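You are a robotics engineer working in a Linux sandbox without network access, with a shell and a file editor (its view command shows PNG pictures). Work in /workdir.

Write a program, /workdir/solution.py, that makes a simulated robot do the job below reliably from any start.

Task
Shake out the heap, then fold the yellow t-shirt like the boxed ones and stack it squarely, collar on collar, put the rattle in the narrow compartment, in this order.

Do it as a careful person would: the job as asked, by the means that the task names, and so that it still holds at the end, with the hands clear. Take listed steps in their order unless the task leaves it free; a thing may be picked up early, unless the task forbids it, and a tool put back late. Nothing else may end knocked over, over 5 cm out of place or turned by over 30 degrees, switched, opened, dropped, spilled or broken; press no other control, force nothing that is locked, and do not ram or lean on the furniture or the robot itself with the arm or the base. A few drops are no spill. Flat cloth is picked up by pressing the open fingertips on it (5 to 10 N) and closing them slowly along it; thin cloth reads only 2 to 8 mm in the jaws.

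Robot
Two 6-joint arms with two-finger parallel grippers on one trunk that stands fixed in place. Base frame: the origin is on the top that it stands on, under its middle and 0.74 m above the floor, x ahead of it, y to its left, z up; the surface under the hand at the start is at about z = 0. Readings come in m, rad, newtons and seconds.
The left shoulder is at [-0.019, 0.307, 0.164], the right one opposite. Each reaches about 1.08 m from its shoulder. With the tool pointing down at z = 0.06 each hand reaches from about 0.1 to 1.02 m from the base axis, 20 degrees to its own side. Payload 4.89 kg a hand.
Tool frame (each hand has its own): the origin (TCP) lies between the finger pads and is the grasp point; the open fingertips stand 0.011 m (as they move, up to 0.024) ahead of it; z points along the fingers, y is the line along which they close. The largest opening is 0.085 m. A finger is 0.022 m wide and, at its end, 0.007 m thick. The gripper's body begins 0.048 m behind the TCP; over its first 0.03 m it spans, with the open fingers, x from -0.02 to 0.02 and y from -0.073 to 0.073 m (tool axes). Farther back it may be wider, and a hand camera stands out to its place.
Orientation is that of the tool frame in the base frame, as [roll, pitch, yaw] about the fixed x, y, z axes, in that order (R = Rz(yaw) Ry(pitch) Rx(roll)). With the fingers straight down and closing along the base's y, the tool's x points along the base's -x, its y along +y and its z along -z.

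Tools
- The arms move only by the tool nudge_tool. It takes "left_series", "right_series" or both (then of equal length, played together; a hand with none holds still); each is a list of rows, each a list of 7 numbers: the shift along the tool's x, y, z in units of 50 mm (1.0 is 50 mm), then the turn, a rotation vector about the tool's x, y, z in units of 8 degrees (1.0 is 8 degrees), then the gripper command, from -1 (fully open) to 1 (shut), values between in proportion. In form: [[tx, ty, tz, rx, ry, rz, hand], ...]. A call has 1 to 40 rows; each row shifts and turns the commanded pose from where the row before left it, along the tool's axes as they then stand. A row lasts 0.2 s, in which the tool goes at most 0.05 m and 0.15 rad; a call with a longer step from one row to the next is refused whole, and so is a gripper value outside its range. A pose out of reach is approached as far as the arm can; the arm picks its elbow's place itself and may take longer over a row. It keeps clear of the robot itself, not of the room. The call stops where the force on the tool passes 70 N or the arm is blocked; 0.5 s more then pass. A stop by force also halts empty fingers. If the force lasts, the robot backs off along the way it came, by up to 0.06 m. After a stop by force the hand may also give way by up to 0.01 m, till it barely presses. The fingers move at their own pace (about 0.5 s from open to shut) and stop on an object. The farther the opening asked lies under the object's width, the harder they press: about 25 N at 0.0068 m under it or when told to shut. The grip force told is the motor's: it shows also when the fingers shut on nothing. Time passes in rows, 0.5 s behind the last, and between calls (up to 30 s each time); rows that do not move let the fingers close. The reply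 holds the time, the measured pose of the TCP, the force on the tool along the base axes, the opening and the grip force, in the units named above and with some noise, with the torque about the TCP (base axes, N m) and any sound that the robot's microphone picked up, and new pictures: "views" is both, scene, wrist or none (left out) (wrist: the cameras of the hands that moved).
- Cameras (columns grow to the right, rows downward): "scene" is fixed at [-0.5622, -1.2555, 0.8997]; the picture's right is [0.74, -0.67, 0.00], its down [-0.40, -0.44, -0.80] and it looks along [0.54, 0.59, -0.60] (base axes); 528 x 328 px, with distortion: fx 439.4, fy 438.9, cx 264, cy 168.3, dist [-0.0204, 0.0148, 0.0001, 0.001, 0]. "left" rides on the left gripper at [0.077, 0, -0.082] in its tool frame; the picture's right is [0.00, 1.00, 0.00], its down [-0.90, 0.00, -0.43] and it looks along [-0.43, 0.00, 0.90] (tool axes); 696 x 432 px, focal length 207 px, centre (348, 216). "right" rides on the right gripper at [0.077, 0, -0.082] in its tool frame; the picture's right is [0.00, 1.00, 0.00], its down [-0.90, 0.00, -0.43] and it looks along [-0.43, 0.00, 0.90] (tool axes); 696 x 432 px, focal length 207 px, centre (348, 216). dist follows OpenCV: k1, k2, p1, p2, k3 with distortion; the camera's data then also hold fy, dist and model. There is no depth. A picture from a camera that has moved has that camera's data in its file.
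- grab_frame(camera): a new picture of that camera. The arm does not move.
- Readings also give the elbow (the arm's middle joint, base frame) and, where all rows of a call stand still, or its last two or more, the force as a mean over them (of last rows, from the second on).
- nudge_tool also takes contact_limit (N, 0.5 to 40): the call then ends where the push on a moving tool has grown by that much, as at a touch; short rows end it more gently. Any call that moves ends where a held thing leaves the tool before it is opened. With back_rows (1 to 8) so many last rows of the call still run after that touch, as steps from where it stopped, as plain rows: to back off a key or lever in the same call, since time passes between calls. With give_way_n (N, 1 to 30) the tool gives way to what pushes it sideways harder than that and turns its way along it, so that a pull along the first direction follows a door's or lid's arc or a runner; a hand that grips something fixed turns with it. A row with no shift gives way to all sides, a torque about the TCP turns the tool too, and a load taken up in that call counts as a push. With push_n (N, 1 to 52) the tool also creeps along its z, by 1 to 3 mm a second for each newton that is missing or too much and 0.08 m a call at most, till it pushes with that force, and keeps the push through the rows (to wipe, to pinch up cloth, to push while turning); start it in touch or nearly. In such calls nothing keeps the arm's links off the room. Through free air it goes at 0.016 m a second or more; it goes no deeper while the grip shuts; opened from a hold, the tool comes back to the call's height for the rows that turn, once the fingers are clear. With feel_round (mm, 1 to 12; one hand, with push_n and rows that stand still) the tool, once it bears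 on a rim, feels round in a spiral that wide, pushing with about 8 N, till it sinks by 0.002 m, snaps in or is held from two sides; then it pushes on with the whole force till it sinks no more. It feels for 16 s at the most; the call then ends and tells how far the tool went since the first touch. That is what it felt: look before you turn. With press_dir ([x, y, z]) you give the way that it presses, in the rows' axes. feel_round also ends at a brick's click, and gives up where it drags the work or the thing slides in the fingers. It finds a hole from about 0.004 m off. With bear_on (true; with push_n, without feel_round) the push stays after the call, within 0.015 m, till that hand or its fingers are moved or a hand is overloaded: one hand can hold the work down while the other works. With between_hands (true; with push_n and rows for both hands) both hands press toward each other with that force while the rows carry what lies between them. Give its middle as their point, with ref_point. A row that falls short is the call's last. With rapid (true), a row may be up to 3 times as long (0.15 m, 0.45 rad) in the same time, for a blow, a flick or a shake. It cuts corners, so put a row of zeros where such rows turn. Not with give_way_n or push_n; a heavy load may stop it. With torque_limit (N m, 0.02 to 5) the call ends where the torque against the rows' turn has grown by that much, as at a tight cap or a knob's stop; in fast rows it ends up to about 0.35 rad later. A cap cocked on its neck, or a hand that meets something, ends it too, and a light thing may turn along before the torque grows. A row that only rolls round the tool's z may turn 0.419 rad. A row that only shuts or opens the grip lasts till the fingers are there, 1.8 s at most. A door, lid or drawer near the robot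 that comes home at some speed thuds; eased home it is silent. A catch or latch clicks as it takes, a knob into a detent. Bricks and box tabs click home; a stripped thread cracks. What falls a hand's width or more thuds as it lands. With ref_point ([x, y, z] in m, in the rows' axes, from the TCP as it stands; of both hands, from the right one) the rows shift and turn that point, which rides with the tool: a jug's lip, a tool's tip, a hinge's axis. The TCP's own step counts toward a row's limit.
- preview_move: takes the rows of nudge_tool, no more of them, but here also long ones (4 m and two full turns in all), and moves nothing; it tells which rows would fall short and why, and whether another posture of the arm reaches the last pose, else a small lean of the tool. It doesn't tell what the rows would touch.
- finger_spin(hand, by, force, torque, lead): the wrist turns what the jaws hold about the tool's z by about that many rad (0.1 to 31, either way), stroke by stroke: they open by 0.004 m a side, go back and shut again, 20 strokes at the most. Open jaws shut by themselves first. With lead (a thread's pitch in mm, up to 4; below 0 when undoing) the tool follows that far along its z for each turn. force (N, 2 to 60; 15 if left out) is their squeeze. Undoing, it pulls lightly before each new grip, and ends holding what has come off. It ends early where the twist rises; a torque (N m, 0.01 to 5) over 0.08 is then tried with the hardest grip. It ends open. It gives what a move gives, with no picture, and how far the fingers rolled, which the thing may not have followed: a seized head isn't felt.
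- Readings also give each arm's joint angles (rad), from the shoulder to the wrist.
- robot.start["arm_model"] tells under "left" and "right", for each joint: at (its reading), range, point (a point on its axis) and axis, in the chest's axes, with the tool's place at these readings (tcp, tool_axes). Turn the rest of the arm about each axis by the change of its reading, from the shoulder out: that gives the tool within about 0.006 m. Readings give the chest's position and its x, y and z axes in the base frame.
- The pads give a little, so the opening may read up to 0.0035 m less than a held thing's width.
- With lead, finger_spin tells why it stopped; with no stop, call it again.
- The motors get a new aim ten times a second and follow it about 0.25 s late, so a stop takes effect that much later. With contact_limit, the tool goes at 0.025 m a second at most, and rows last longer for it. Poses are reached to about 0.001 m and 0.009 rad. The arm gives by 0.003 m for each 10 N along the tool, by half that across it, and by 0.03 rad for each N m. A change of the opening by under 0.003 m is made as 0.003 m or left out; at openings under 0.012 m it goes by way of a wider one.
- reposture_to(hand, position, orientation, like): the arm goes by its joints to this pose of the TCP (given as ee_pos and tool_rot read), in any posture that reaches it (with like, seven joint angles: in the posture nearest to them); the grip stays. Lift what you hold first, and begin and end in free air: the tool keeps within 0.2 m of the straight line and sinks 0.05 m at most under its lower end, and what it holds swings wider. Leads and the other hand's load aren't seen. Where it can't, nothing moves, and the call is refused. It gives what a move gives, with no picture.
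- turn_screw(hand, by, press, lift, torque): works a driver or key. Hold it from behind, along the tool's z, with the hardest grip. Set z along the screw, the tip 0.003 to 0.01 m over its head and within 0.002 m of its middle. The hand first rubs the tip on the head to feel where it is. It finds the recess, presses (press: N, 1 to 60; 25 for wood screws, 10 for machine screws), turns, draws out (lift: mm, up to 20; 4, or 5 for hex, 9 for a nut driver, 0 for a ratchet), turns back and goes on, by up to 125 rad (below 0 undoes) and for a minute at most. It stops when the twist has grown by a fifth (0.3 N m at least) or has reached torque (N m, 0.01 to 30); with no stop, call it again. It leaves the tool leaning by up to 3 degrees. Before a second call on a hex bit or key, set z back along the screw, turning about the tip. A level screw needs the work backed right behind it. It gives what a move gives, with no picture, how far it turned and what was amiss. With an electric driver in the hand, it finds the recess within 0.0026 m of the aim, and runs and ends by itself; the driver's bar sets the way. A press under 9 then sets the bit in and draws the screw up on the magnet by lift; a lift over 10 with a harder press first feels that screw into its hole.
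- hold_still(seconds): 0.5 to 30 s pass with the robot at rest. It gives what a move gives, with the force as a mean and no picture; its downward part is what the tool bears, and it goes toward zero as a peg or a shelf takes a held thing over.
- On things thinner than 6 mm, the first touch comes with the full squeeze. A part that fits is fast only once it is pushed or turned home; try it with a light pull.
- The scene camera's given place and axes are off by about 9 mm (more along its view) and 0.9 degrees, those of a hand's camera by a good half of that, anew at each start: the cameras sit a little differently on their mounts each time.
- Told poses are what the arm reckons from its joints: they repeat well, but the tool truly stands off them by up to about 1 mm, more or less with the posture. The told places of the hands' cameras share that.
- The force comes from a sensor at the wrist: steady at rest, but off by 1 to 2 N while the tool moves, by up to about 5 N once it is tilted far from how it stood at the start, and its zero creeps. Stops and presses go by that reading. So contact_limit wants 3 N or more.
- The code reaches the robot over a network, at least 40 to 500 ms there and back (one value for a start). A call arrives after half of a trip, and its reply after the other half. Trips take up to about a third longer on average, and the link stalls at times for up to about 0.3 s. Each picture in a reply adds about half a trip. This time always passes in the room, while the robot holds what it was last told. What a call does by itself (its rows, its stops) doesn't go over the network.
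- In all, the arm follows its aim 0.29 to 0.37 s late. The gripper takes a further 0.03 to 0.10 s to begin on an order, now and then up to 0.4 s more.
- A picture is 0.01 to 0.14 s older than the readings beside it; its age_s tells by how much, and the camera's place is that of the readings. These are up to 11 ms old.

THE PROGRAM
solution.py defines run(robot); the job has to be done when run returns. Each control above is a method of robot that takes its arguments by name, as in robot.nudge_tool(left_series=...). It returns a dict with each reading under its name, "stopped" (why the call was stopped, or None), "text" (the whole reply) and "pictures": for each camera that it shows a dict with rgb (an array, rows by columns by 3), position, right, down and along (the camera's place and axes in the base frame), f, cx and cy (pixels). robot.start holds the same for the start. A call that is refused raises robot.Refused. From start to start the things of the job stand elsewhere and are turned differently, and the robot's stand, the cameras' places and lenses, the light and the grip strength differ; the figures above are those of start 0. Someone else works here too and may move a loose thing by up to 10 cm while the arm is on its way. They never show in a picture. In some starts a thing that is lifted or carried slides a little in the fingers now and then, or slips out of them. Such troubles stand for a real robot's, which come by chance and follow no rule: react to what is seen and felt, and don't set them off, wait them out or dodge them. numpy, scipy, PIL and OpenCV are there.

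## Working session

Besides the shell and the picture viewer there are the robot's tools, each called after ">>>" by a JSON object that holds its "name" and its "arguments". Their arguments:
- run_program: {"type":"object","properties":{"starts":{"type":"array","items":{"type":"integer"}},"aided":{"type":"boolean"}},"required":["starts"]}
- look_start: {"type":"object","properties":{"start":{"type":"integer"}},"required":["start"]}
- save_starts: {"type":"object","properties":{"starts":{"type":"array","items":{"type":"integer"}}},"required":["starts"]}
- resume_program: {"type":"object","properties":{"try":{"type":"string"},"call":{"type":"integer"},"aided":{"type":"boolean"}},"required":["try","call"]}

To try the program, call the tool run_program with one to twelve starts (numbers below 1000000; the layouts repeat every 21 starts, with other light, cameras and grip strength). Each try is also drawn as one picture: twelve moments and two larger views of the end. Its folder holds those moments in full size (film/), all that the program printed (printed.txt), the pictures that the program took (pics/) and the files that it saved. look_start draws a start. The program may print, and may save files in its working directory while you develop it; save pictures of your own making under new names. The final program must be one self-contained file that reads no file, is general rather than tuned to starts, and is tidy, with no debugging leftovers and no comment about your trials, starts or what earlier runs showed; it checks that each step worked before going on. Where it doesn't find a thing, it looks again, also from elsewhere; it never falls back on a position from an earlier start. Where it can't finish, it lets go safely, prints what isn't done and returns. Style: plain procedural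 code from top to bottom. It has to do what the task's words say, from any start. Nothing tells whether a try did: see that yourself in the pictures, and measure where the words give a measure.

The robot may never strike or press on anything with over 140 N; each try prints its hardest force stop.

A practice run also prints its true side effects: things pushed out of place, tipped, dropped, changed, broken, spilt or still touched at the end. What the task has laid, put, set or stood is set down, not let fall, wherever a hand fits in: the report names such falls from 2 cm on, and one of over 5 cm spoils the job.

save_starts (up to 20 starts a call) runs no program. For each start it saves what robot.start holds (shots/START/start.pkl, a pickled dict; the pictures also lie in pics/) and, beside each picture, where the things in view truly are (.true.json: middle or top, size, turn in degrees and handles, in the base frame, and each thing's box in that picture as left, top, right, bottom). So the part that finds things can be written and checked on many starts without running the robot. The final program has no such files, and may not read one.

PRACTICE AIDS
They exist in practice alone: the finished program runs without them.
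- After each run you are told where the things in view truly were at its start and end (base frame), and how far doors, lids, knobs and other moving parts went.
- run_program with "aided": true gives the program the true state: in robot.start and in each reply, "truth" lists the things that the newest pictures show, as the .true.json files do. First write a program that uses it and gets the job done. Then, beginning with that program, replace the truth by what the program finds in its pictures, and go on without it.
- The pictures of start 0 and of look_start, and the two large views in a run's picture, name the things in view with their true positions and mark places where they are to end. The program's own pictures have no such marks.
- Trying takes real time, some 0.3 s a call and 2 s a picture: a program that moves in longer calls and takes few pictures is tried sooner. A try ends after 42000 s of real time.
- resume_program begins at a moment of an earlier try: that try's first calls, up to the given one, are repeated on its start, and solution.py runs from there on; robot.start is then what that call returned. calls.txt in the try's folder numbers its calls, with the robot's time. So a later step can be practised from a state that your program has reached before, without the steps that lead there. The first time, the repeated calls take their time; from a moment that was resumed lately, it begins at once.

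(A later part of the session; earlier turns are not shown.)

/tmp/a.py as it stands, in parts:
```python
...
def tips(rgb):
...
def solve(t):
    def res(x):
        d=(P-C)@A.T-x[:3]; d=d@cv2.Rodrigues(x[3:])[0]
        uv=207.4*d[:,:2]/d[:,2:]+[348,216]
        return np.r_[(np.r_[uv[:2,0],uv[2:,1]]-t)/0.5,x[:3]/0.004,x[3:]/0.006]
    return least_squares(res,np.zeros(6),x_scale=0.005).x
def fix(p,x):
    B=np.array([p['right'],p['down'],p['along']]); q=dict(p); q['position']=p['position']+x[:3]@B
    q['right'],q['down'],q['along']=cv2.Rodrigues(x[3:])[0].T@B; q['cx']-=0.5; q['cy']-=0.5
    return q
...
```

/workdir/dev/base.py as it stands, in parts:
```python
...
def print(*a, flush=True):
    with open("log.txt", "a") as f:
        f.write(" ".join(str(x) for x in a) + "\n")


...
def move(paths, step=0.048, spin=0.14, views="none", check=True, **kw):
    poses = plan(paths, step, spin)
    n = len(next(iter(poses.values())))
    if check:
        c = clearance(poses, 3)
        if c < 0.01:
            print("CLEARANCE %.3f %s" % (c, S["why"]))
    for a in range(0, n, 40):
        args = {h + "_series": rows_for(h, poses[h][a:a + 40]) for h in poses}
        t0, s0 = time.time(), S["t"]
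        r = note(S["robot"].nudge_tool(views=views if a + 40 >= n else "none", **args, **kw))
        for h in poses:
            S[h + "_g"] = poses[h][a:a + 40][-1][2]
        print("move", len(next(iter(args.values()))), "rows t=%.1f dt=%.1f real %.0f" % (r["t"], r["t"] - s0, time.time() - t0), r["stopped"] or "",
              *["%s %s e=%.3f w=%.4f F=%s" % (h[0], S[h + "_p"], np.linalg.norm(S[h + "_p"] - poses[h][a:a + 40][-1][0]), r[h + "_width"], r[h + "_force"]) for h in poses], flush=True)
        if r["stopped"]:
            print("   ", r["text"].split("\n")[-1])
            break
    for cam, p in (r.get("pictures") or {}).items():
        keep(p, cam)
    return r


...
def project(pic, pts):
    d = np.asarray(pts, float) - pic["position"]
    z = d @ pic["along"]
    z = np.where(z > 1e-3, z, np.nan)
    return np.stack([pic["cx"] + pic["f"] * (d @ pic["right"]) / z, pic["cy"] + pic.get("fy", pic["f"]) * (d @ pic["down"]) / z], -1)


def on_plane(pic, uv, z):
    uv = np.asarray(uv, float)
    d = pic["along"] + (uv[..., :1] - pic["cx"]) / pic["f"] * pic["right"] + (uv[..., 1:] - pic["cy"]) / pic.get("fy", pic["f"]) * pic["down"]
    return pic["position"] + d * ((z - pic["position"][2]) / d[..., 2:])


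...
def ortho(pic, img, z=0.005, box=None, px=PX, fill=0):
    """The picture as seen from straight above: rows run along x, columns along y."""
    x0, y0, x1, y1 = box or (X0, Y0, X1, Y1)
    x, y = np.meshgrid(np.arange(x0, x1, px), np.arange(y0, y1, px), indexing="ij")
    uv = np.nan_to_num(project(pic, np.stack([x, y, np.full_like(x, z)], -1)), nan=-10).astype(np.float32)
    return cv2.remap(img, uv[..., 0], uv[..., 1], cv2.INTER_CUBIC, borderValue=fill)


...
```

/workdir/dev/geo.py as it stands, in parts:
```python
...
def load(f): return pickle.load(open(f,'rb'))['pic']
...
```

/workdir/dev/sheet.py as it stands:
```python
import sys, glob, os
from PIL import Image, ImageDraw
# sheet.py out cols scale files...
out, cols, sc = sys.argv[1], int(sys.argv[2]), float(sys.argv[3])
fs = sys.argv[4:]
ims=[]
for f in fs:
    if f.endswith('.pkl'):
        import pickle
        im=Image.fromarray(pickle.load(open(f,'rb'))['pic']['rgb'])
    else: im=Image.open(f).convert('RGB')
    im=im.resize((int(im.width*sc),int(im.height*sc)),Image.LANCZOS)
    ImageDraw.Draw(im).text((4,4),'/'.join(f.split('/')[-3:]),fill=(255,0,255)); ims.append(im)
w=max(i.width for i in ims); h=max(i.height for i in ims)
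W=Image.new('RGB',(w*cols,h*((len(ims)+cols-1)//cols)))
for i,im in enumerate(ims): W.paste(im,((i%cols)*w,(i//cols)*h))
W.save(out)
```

View /workdir/v/a.png

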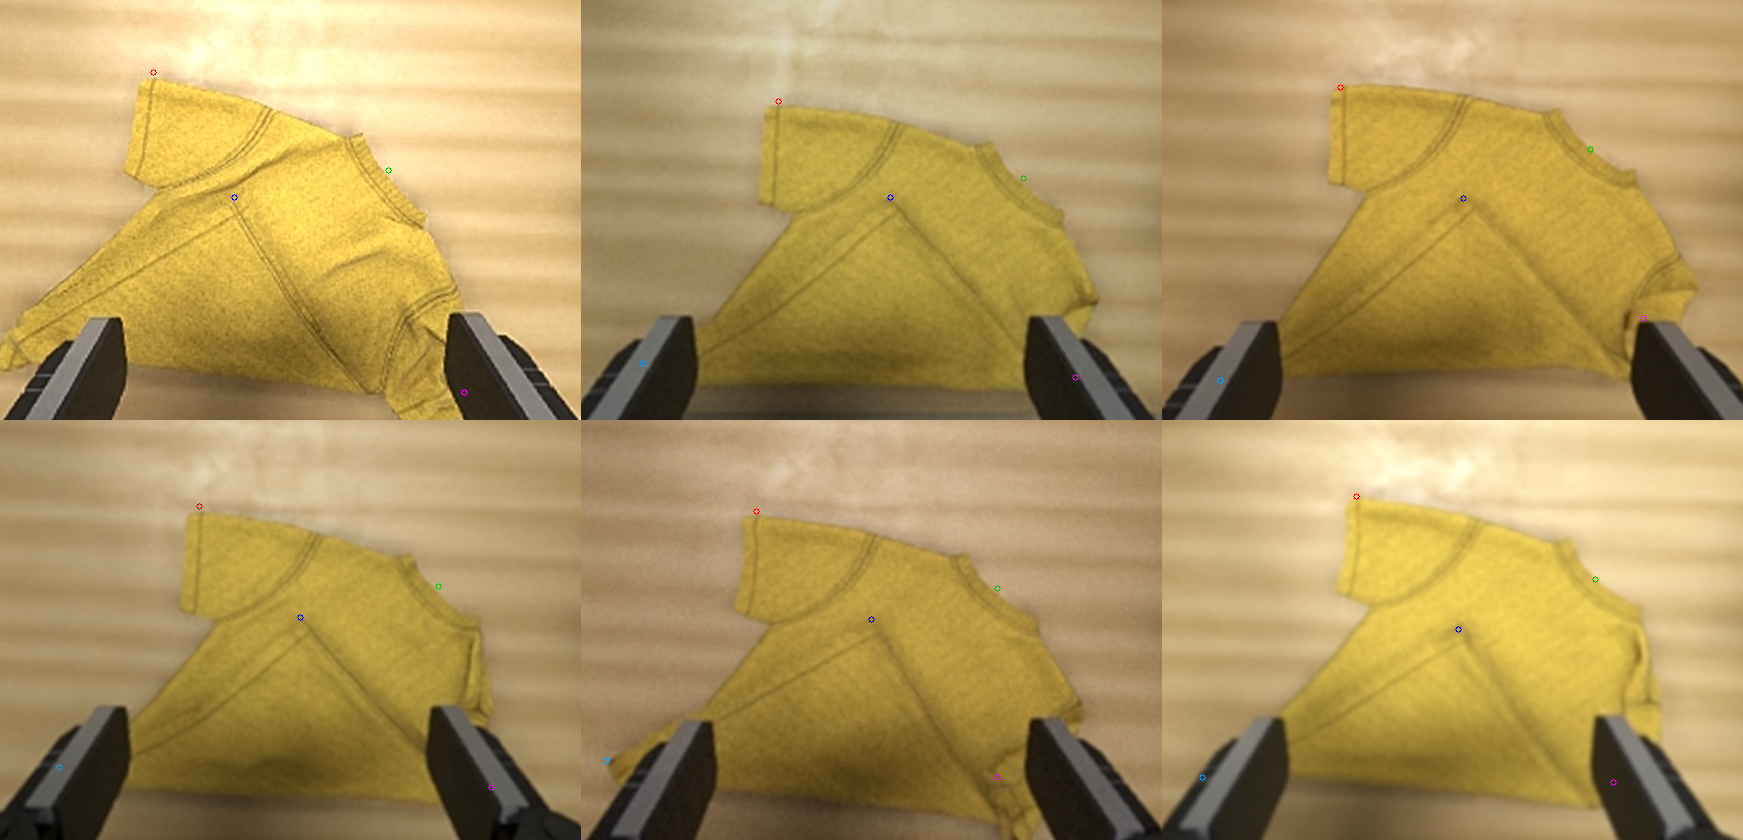

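```bash
cd /workdir; sed -n '1,/^import glob/p' /tmp/a.py > /tmp/cal.py; cat > /tmp/b.py <<'E'
exec(open('/tmp/cal.py').read())
ims=[]
box=(0.22,-0.33,0.70,0.25);px=0.0007
for f in ['007_start3/p022_k1','007_start2/p016_k0']:
    d=pickle.load(open(f'runs/{f}.pkl','rb')); x=solve(tips(d['pic']['rgb']))
    p=fix(d['pic'],x); im=ortho(p,p['rgb'],0.004,box,px).copy()
    for t in d['truth']:
        if t['name'].startswith('yellow'):
            print(t)
            for q,c in zip(t['own_corners']+[t['neck']],[(0,0,255),(0,160,255),(255,0,0),(255,0,255),(0,200,0)]):
                q=on_plane(p,project(p,q),0.004)
                cv2.circle(im,(int((q[1]-box[1])/px),int((q[0]-box[0])/px)),3,c,1)
    ims.append(im)
Image.fromarray(np.hstack(ims)).save('v/a.png')
E
python /tmp/b.py; python dev/sheet.py v/b.png 2 1.3 runs/003_start0/p005*.pkl runs/003_start0/p008*.pkl runs/003_start0/p006*.pkl runs/007_start3/p001_right.pkl; cat shots/0/pics/000_scene.true.json | head -c 2500
```

```text
{'name': 'yellow t-shirt', 'centre': [0.467, -0.044, 0.005], 'corners': [[0.342, -0.245, 0.006], [0.644, -0.192, 0.022], [0.649, 0.082, 0.01], [0.335, 0.145, 0.01]], 'top_z': 0.034, 'own_corners': [[0.624, 0.109, 0.018], [0.621, -0.197, 0.026], [0.329, -0.202, 0.014], [0.35, 0.117, 0.018]], 'lies_open': 0.79, 'neck': [0.273, -0.045, 0.002]}
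{'name': 'yellow t-shirt', 'centre': [0.539, -0.014, 0.006], 'corners': [[0.329, 0.119, 0.002], [0.346, -0.193, 0.002], [0.644, -0.246, 0.018], [0.634, 0.175, 0.006]], 'top_z': 0.039, 'own_corners': [[0.329, 0.119, 0.002], [0.346, -0.193, 0.002], [0.631, -0.244, 0.022], [0.655, 0.14, 0.013]], 'lies_open': 0.69, 'neck': [0.556, -0.008, 0.006]}
{"time_s": 0.0, "things": [{"name": "yellow t-shirt", "centre": [0.573, -0.659, 0.028], "corners": [[0.473, -0.593, 0.013], [0.571, -0.771, 0.011], [0.695, -0.693, 0.007], [0.565, -0.56, 0.038]], "top_z": 0.073, "own_corners": [[0.508, -0.649, 0.002], [0.547, -0.732, 0.002], [0.581, -0.755, 0.001], [0.519, -0.583, 0.001]], "lies_open": 0.2, "neck": [0.674, -0.667, 0.002], "box": [358, 145, 425, 185]}, {"name": "rattle", "centre": [0.109, -0.004, 0.016], "size": [0.102, 0.031, 0.031], "yaw": -118.0, "tilt": 0, "foot_top_z": [0.0, 0.031], "box": [168, 128, 179, 148]}, {"name": "narrow compartment", "top": [0.045, -0.776, 0.004], "size": [0.26, 0.076], "yaw": -90.0}]}
```

View /workdir/v/a.png

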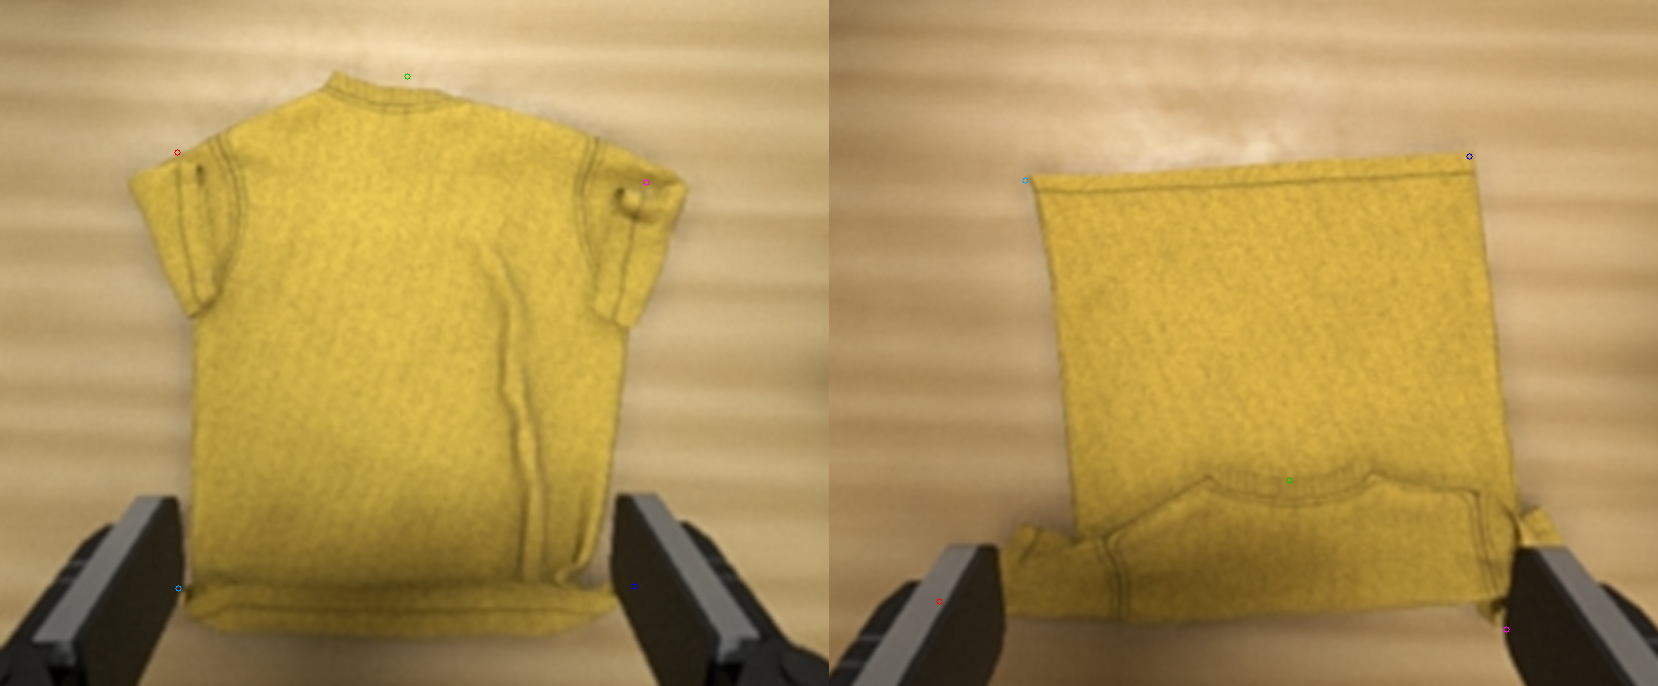

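View /workdir/v/b.png

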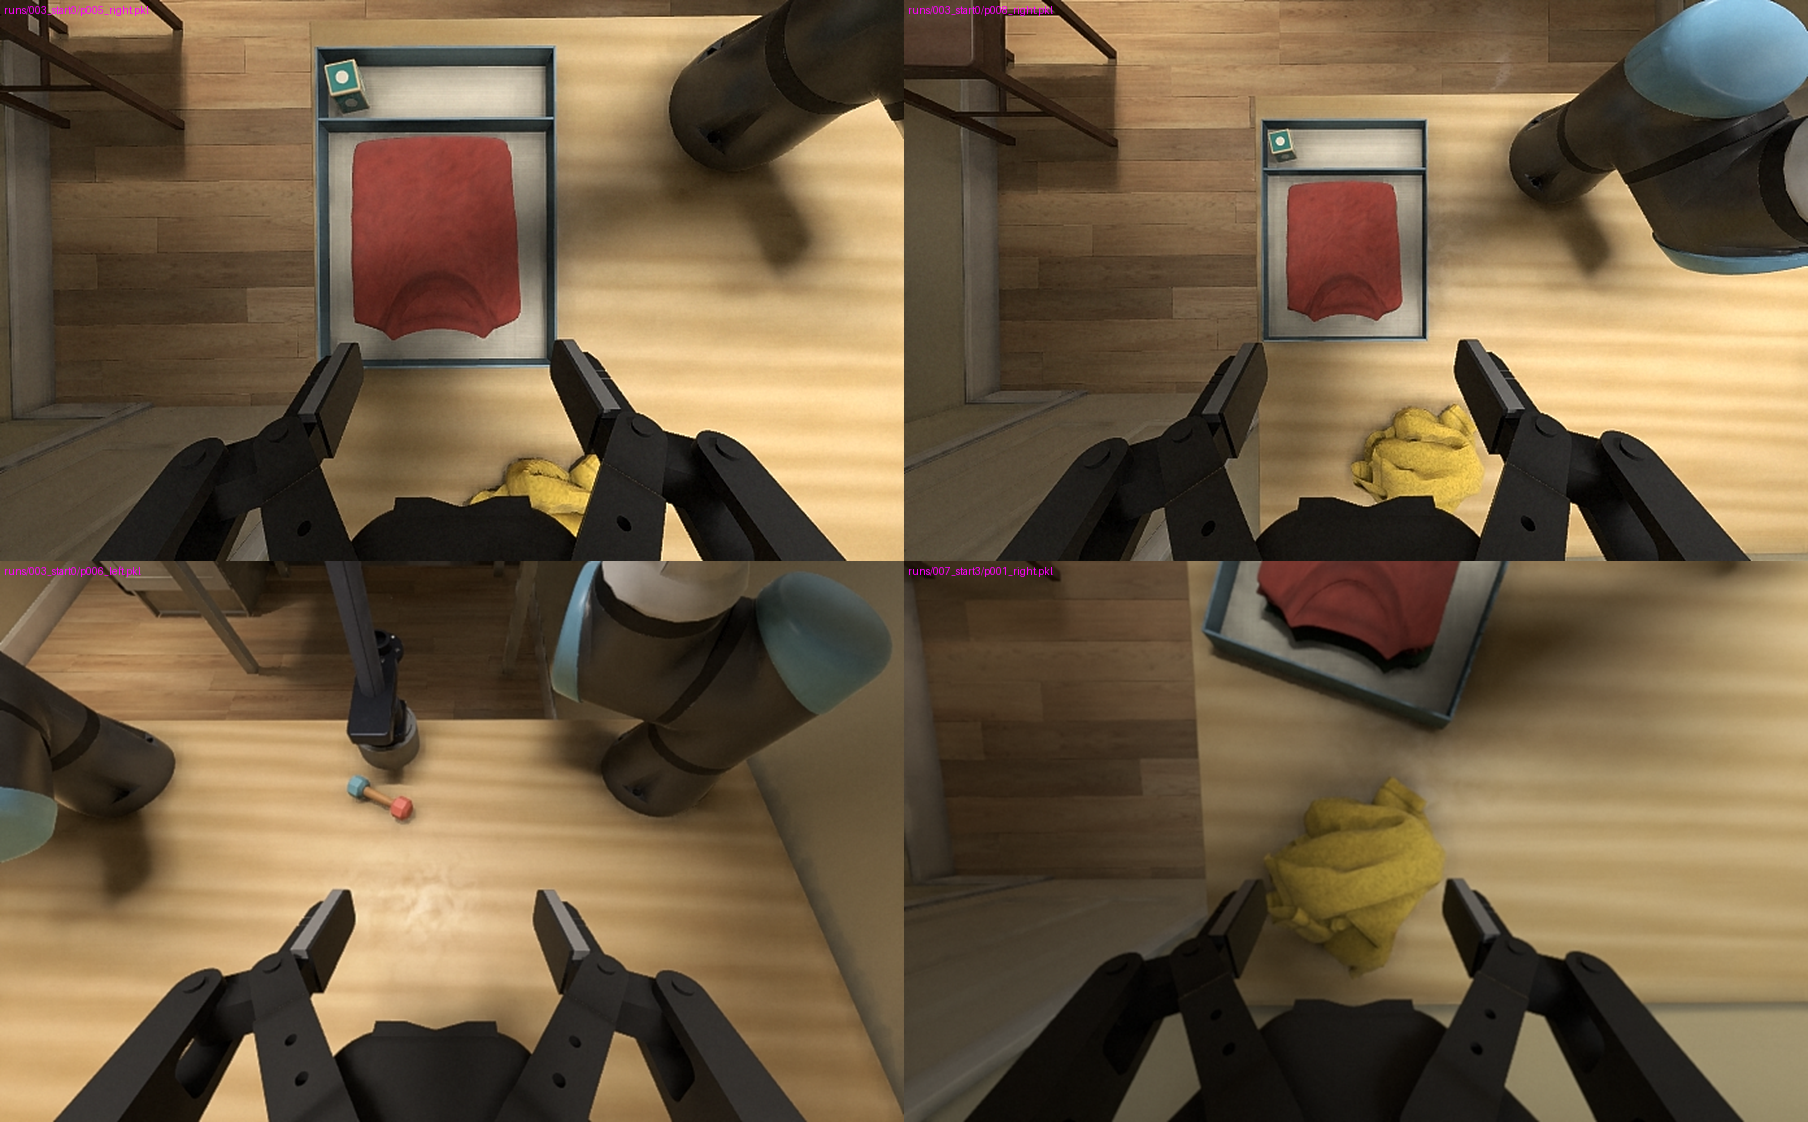

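```bash
cd /workdir; cat > /tmp/b.py <<'E'
exec(open('/tmp/cal.py').read())
ims=[]
box=(0.55,-0.45,0.82,0.45);px=0.002
for s in range(20):
    d=pickle.load(open(f'shots/{s}/start.pkl','rb')); p=d['pictures']['left']; t=tips(p['rgb'])
    if abs(t[2]-t[3])<3: p=fix(p,solve(t))
    im=ortho(p,p['rgb'],0.0,box,px).copy()
    for x in (0.70,0.75): im[int((x-box[0])/px),::6]=(255,0,0)
    cv2.putText(im,str(s),(3,12),0,0.5,(0,0,160)); ims.append(im)
Image.fromarray(np.vstack([np.hstack(ims[i:i+4]) for i in range(0,20,4)])).save('v/a.png')
E
python /tmp/b.py; grep -n -i "stopped" runs/007_start1/log.txt | cut -c1-330 | head -12
```

```text
13:move 16 rows t=33.6 dt=2.5 real 74 stopped in row 8 (left hand): the force on the tool changed by as much as was asked; the commanded pose now lies on the row's line, as far along as the tool got l [0.32  0.179 0.369] e=0.051 w=0.0044 F=[-0.2, -3.1, -0.3] r [ 0.32  -0.279  0.368] e=0.051 w=0.0032 F=[-0.2, 2.6, -0.2]
14:    stopped in row 8 (left hand): the force on the tool changed by as much as was asked; the commanded pose now lies on the row's line, as far along as the tool got
24:move 14 rows t=51.8 dt=3.7 real 16 stopped in row 14 (right hand): the force on the tool passed its limit at 70 N (the readings are from after the stop); the commanded pose is now the measured one l [ 0.475 -0.021  0.141] e=0.002 w=0.0452 F=[0.1, -0.1, -0.1] r [ 0.639 -0.269  0.142] e=0.004 w=0.0500 F=[0.0, 0.0, 0.2]
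25:    stopped in row 14 (right hand): the force on the tool passed its limit at 70 N (the readings are from after the stop); the commanded pose is now the measured one
26:move 5 rows t=53.7 dt=1.9 real 5 stopped in row 3 (right hand): the force on the tool passed its limit at 70 N (the readings are from after the stop); the commanded pose is now the measured one l [ 0.475 -0.022  0.109] e=0.088 w=0.0452 F=[-0.2, 0.0, -0.6] r [ 0.636 -0.269  0.111] e=0.090 w=0.0452 F=[-0.5, 0.1, -0.4]
27:    stopped in row 3 (right hand): the force on the tool passed its limit at 70 N (the readings are from after the stop); the commanded pose is now the measured one
28:move 19 rows t=55.0 dt=1.3 real 4 stopped in row 2 (right hand): the force on the tool passed its limit at 70 N (the readings are from after the stop); the commanded pose is now the measured one l [ 0.475 -0.022  0.106] e=0.387 w=0.0340 F=[0.1, 0.0, -0.7] r [ 0.636 -0.268  0.109] e=0.463 w=0.0400 F=[-0.2, 0.3, -0.6]
29:    stopped in row 2 (right hand): the force on the tool passed its limit at 70 N (the readings are from after the stop); the commanded pose is now the measured one
41:move 7 rows t=92.1 dt=3.3 real 9 stopped in row 7 (right hand): the force on the tool passed its limit at 70 N (the readings are from after the stop); the commanded pose is now the measured one r [ 0.645 -0.258  0.253] e=0.013 w=0.0852 F=[-0.7, 0.0, 0.1]
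42:    stopped in row 7 (right hand): the force on the tool passed its limit at 70 N (the readings are from after the stop); the commanded pose is now the measured one
43:move 14 rows t=94.7 dt=2.6 real 8 stopped in row 8 (right hand): the force on the tool passed its limit at 72 N (the readings are from after the stop); the commanded pose is now the measured one l [0.472 0.012 0.152] e=0.034 w=0.0456 F=[-0.1, -0.4, -0.4] r [ 0.644 -0.267  0.159] e=0.021 w=0.0848 F=[-0.2, -1.5, -0.4]
44:    stopped in row 8 (right hand): the force on the tool passed its limit at 72 N (the readings are from after the stop); the commanded pose is now the measured one
```

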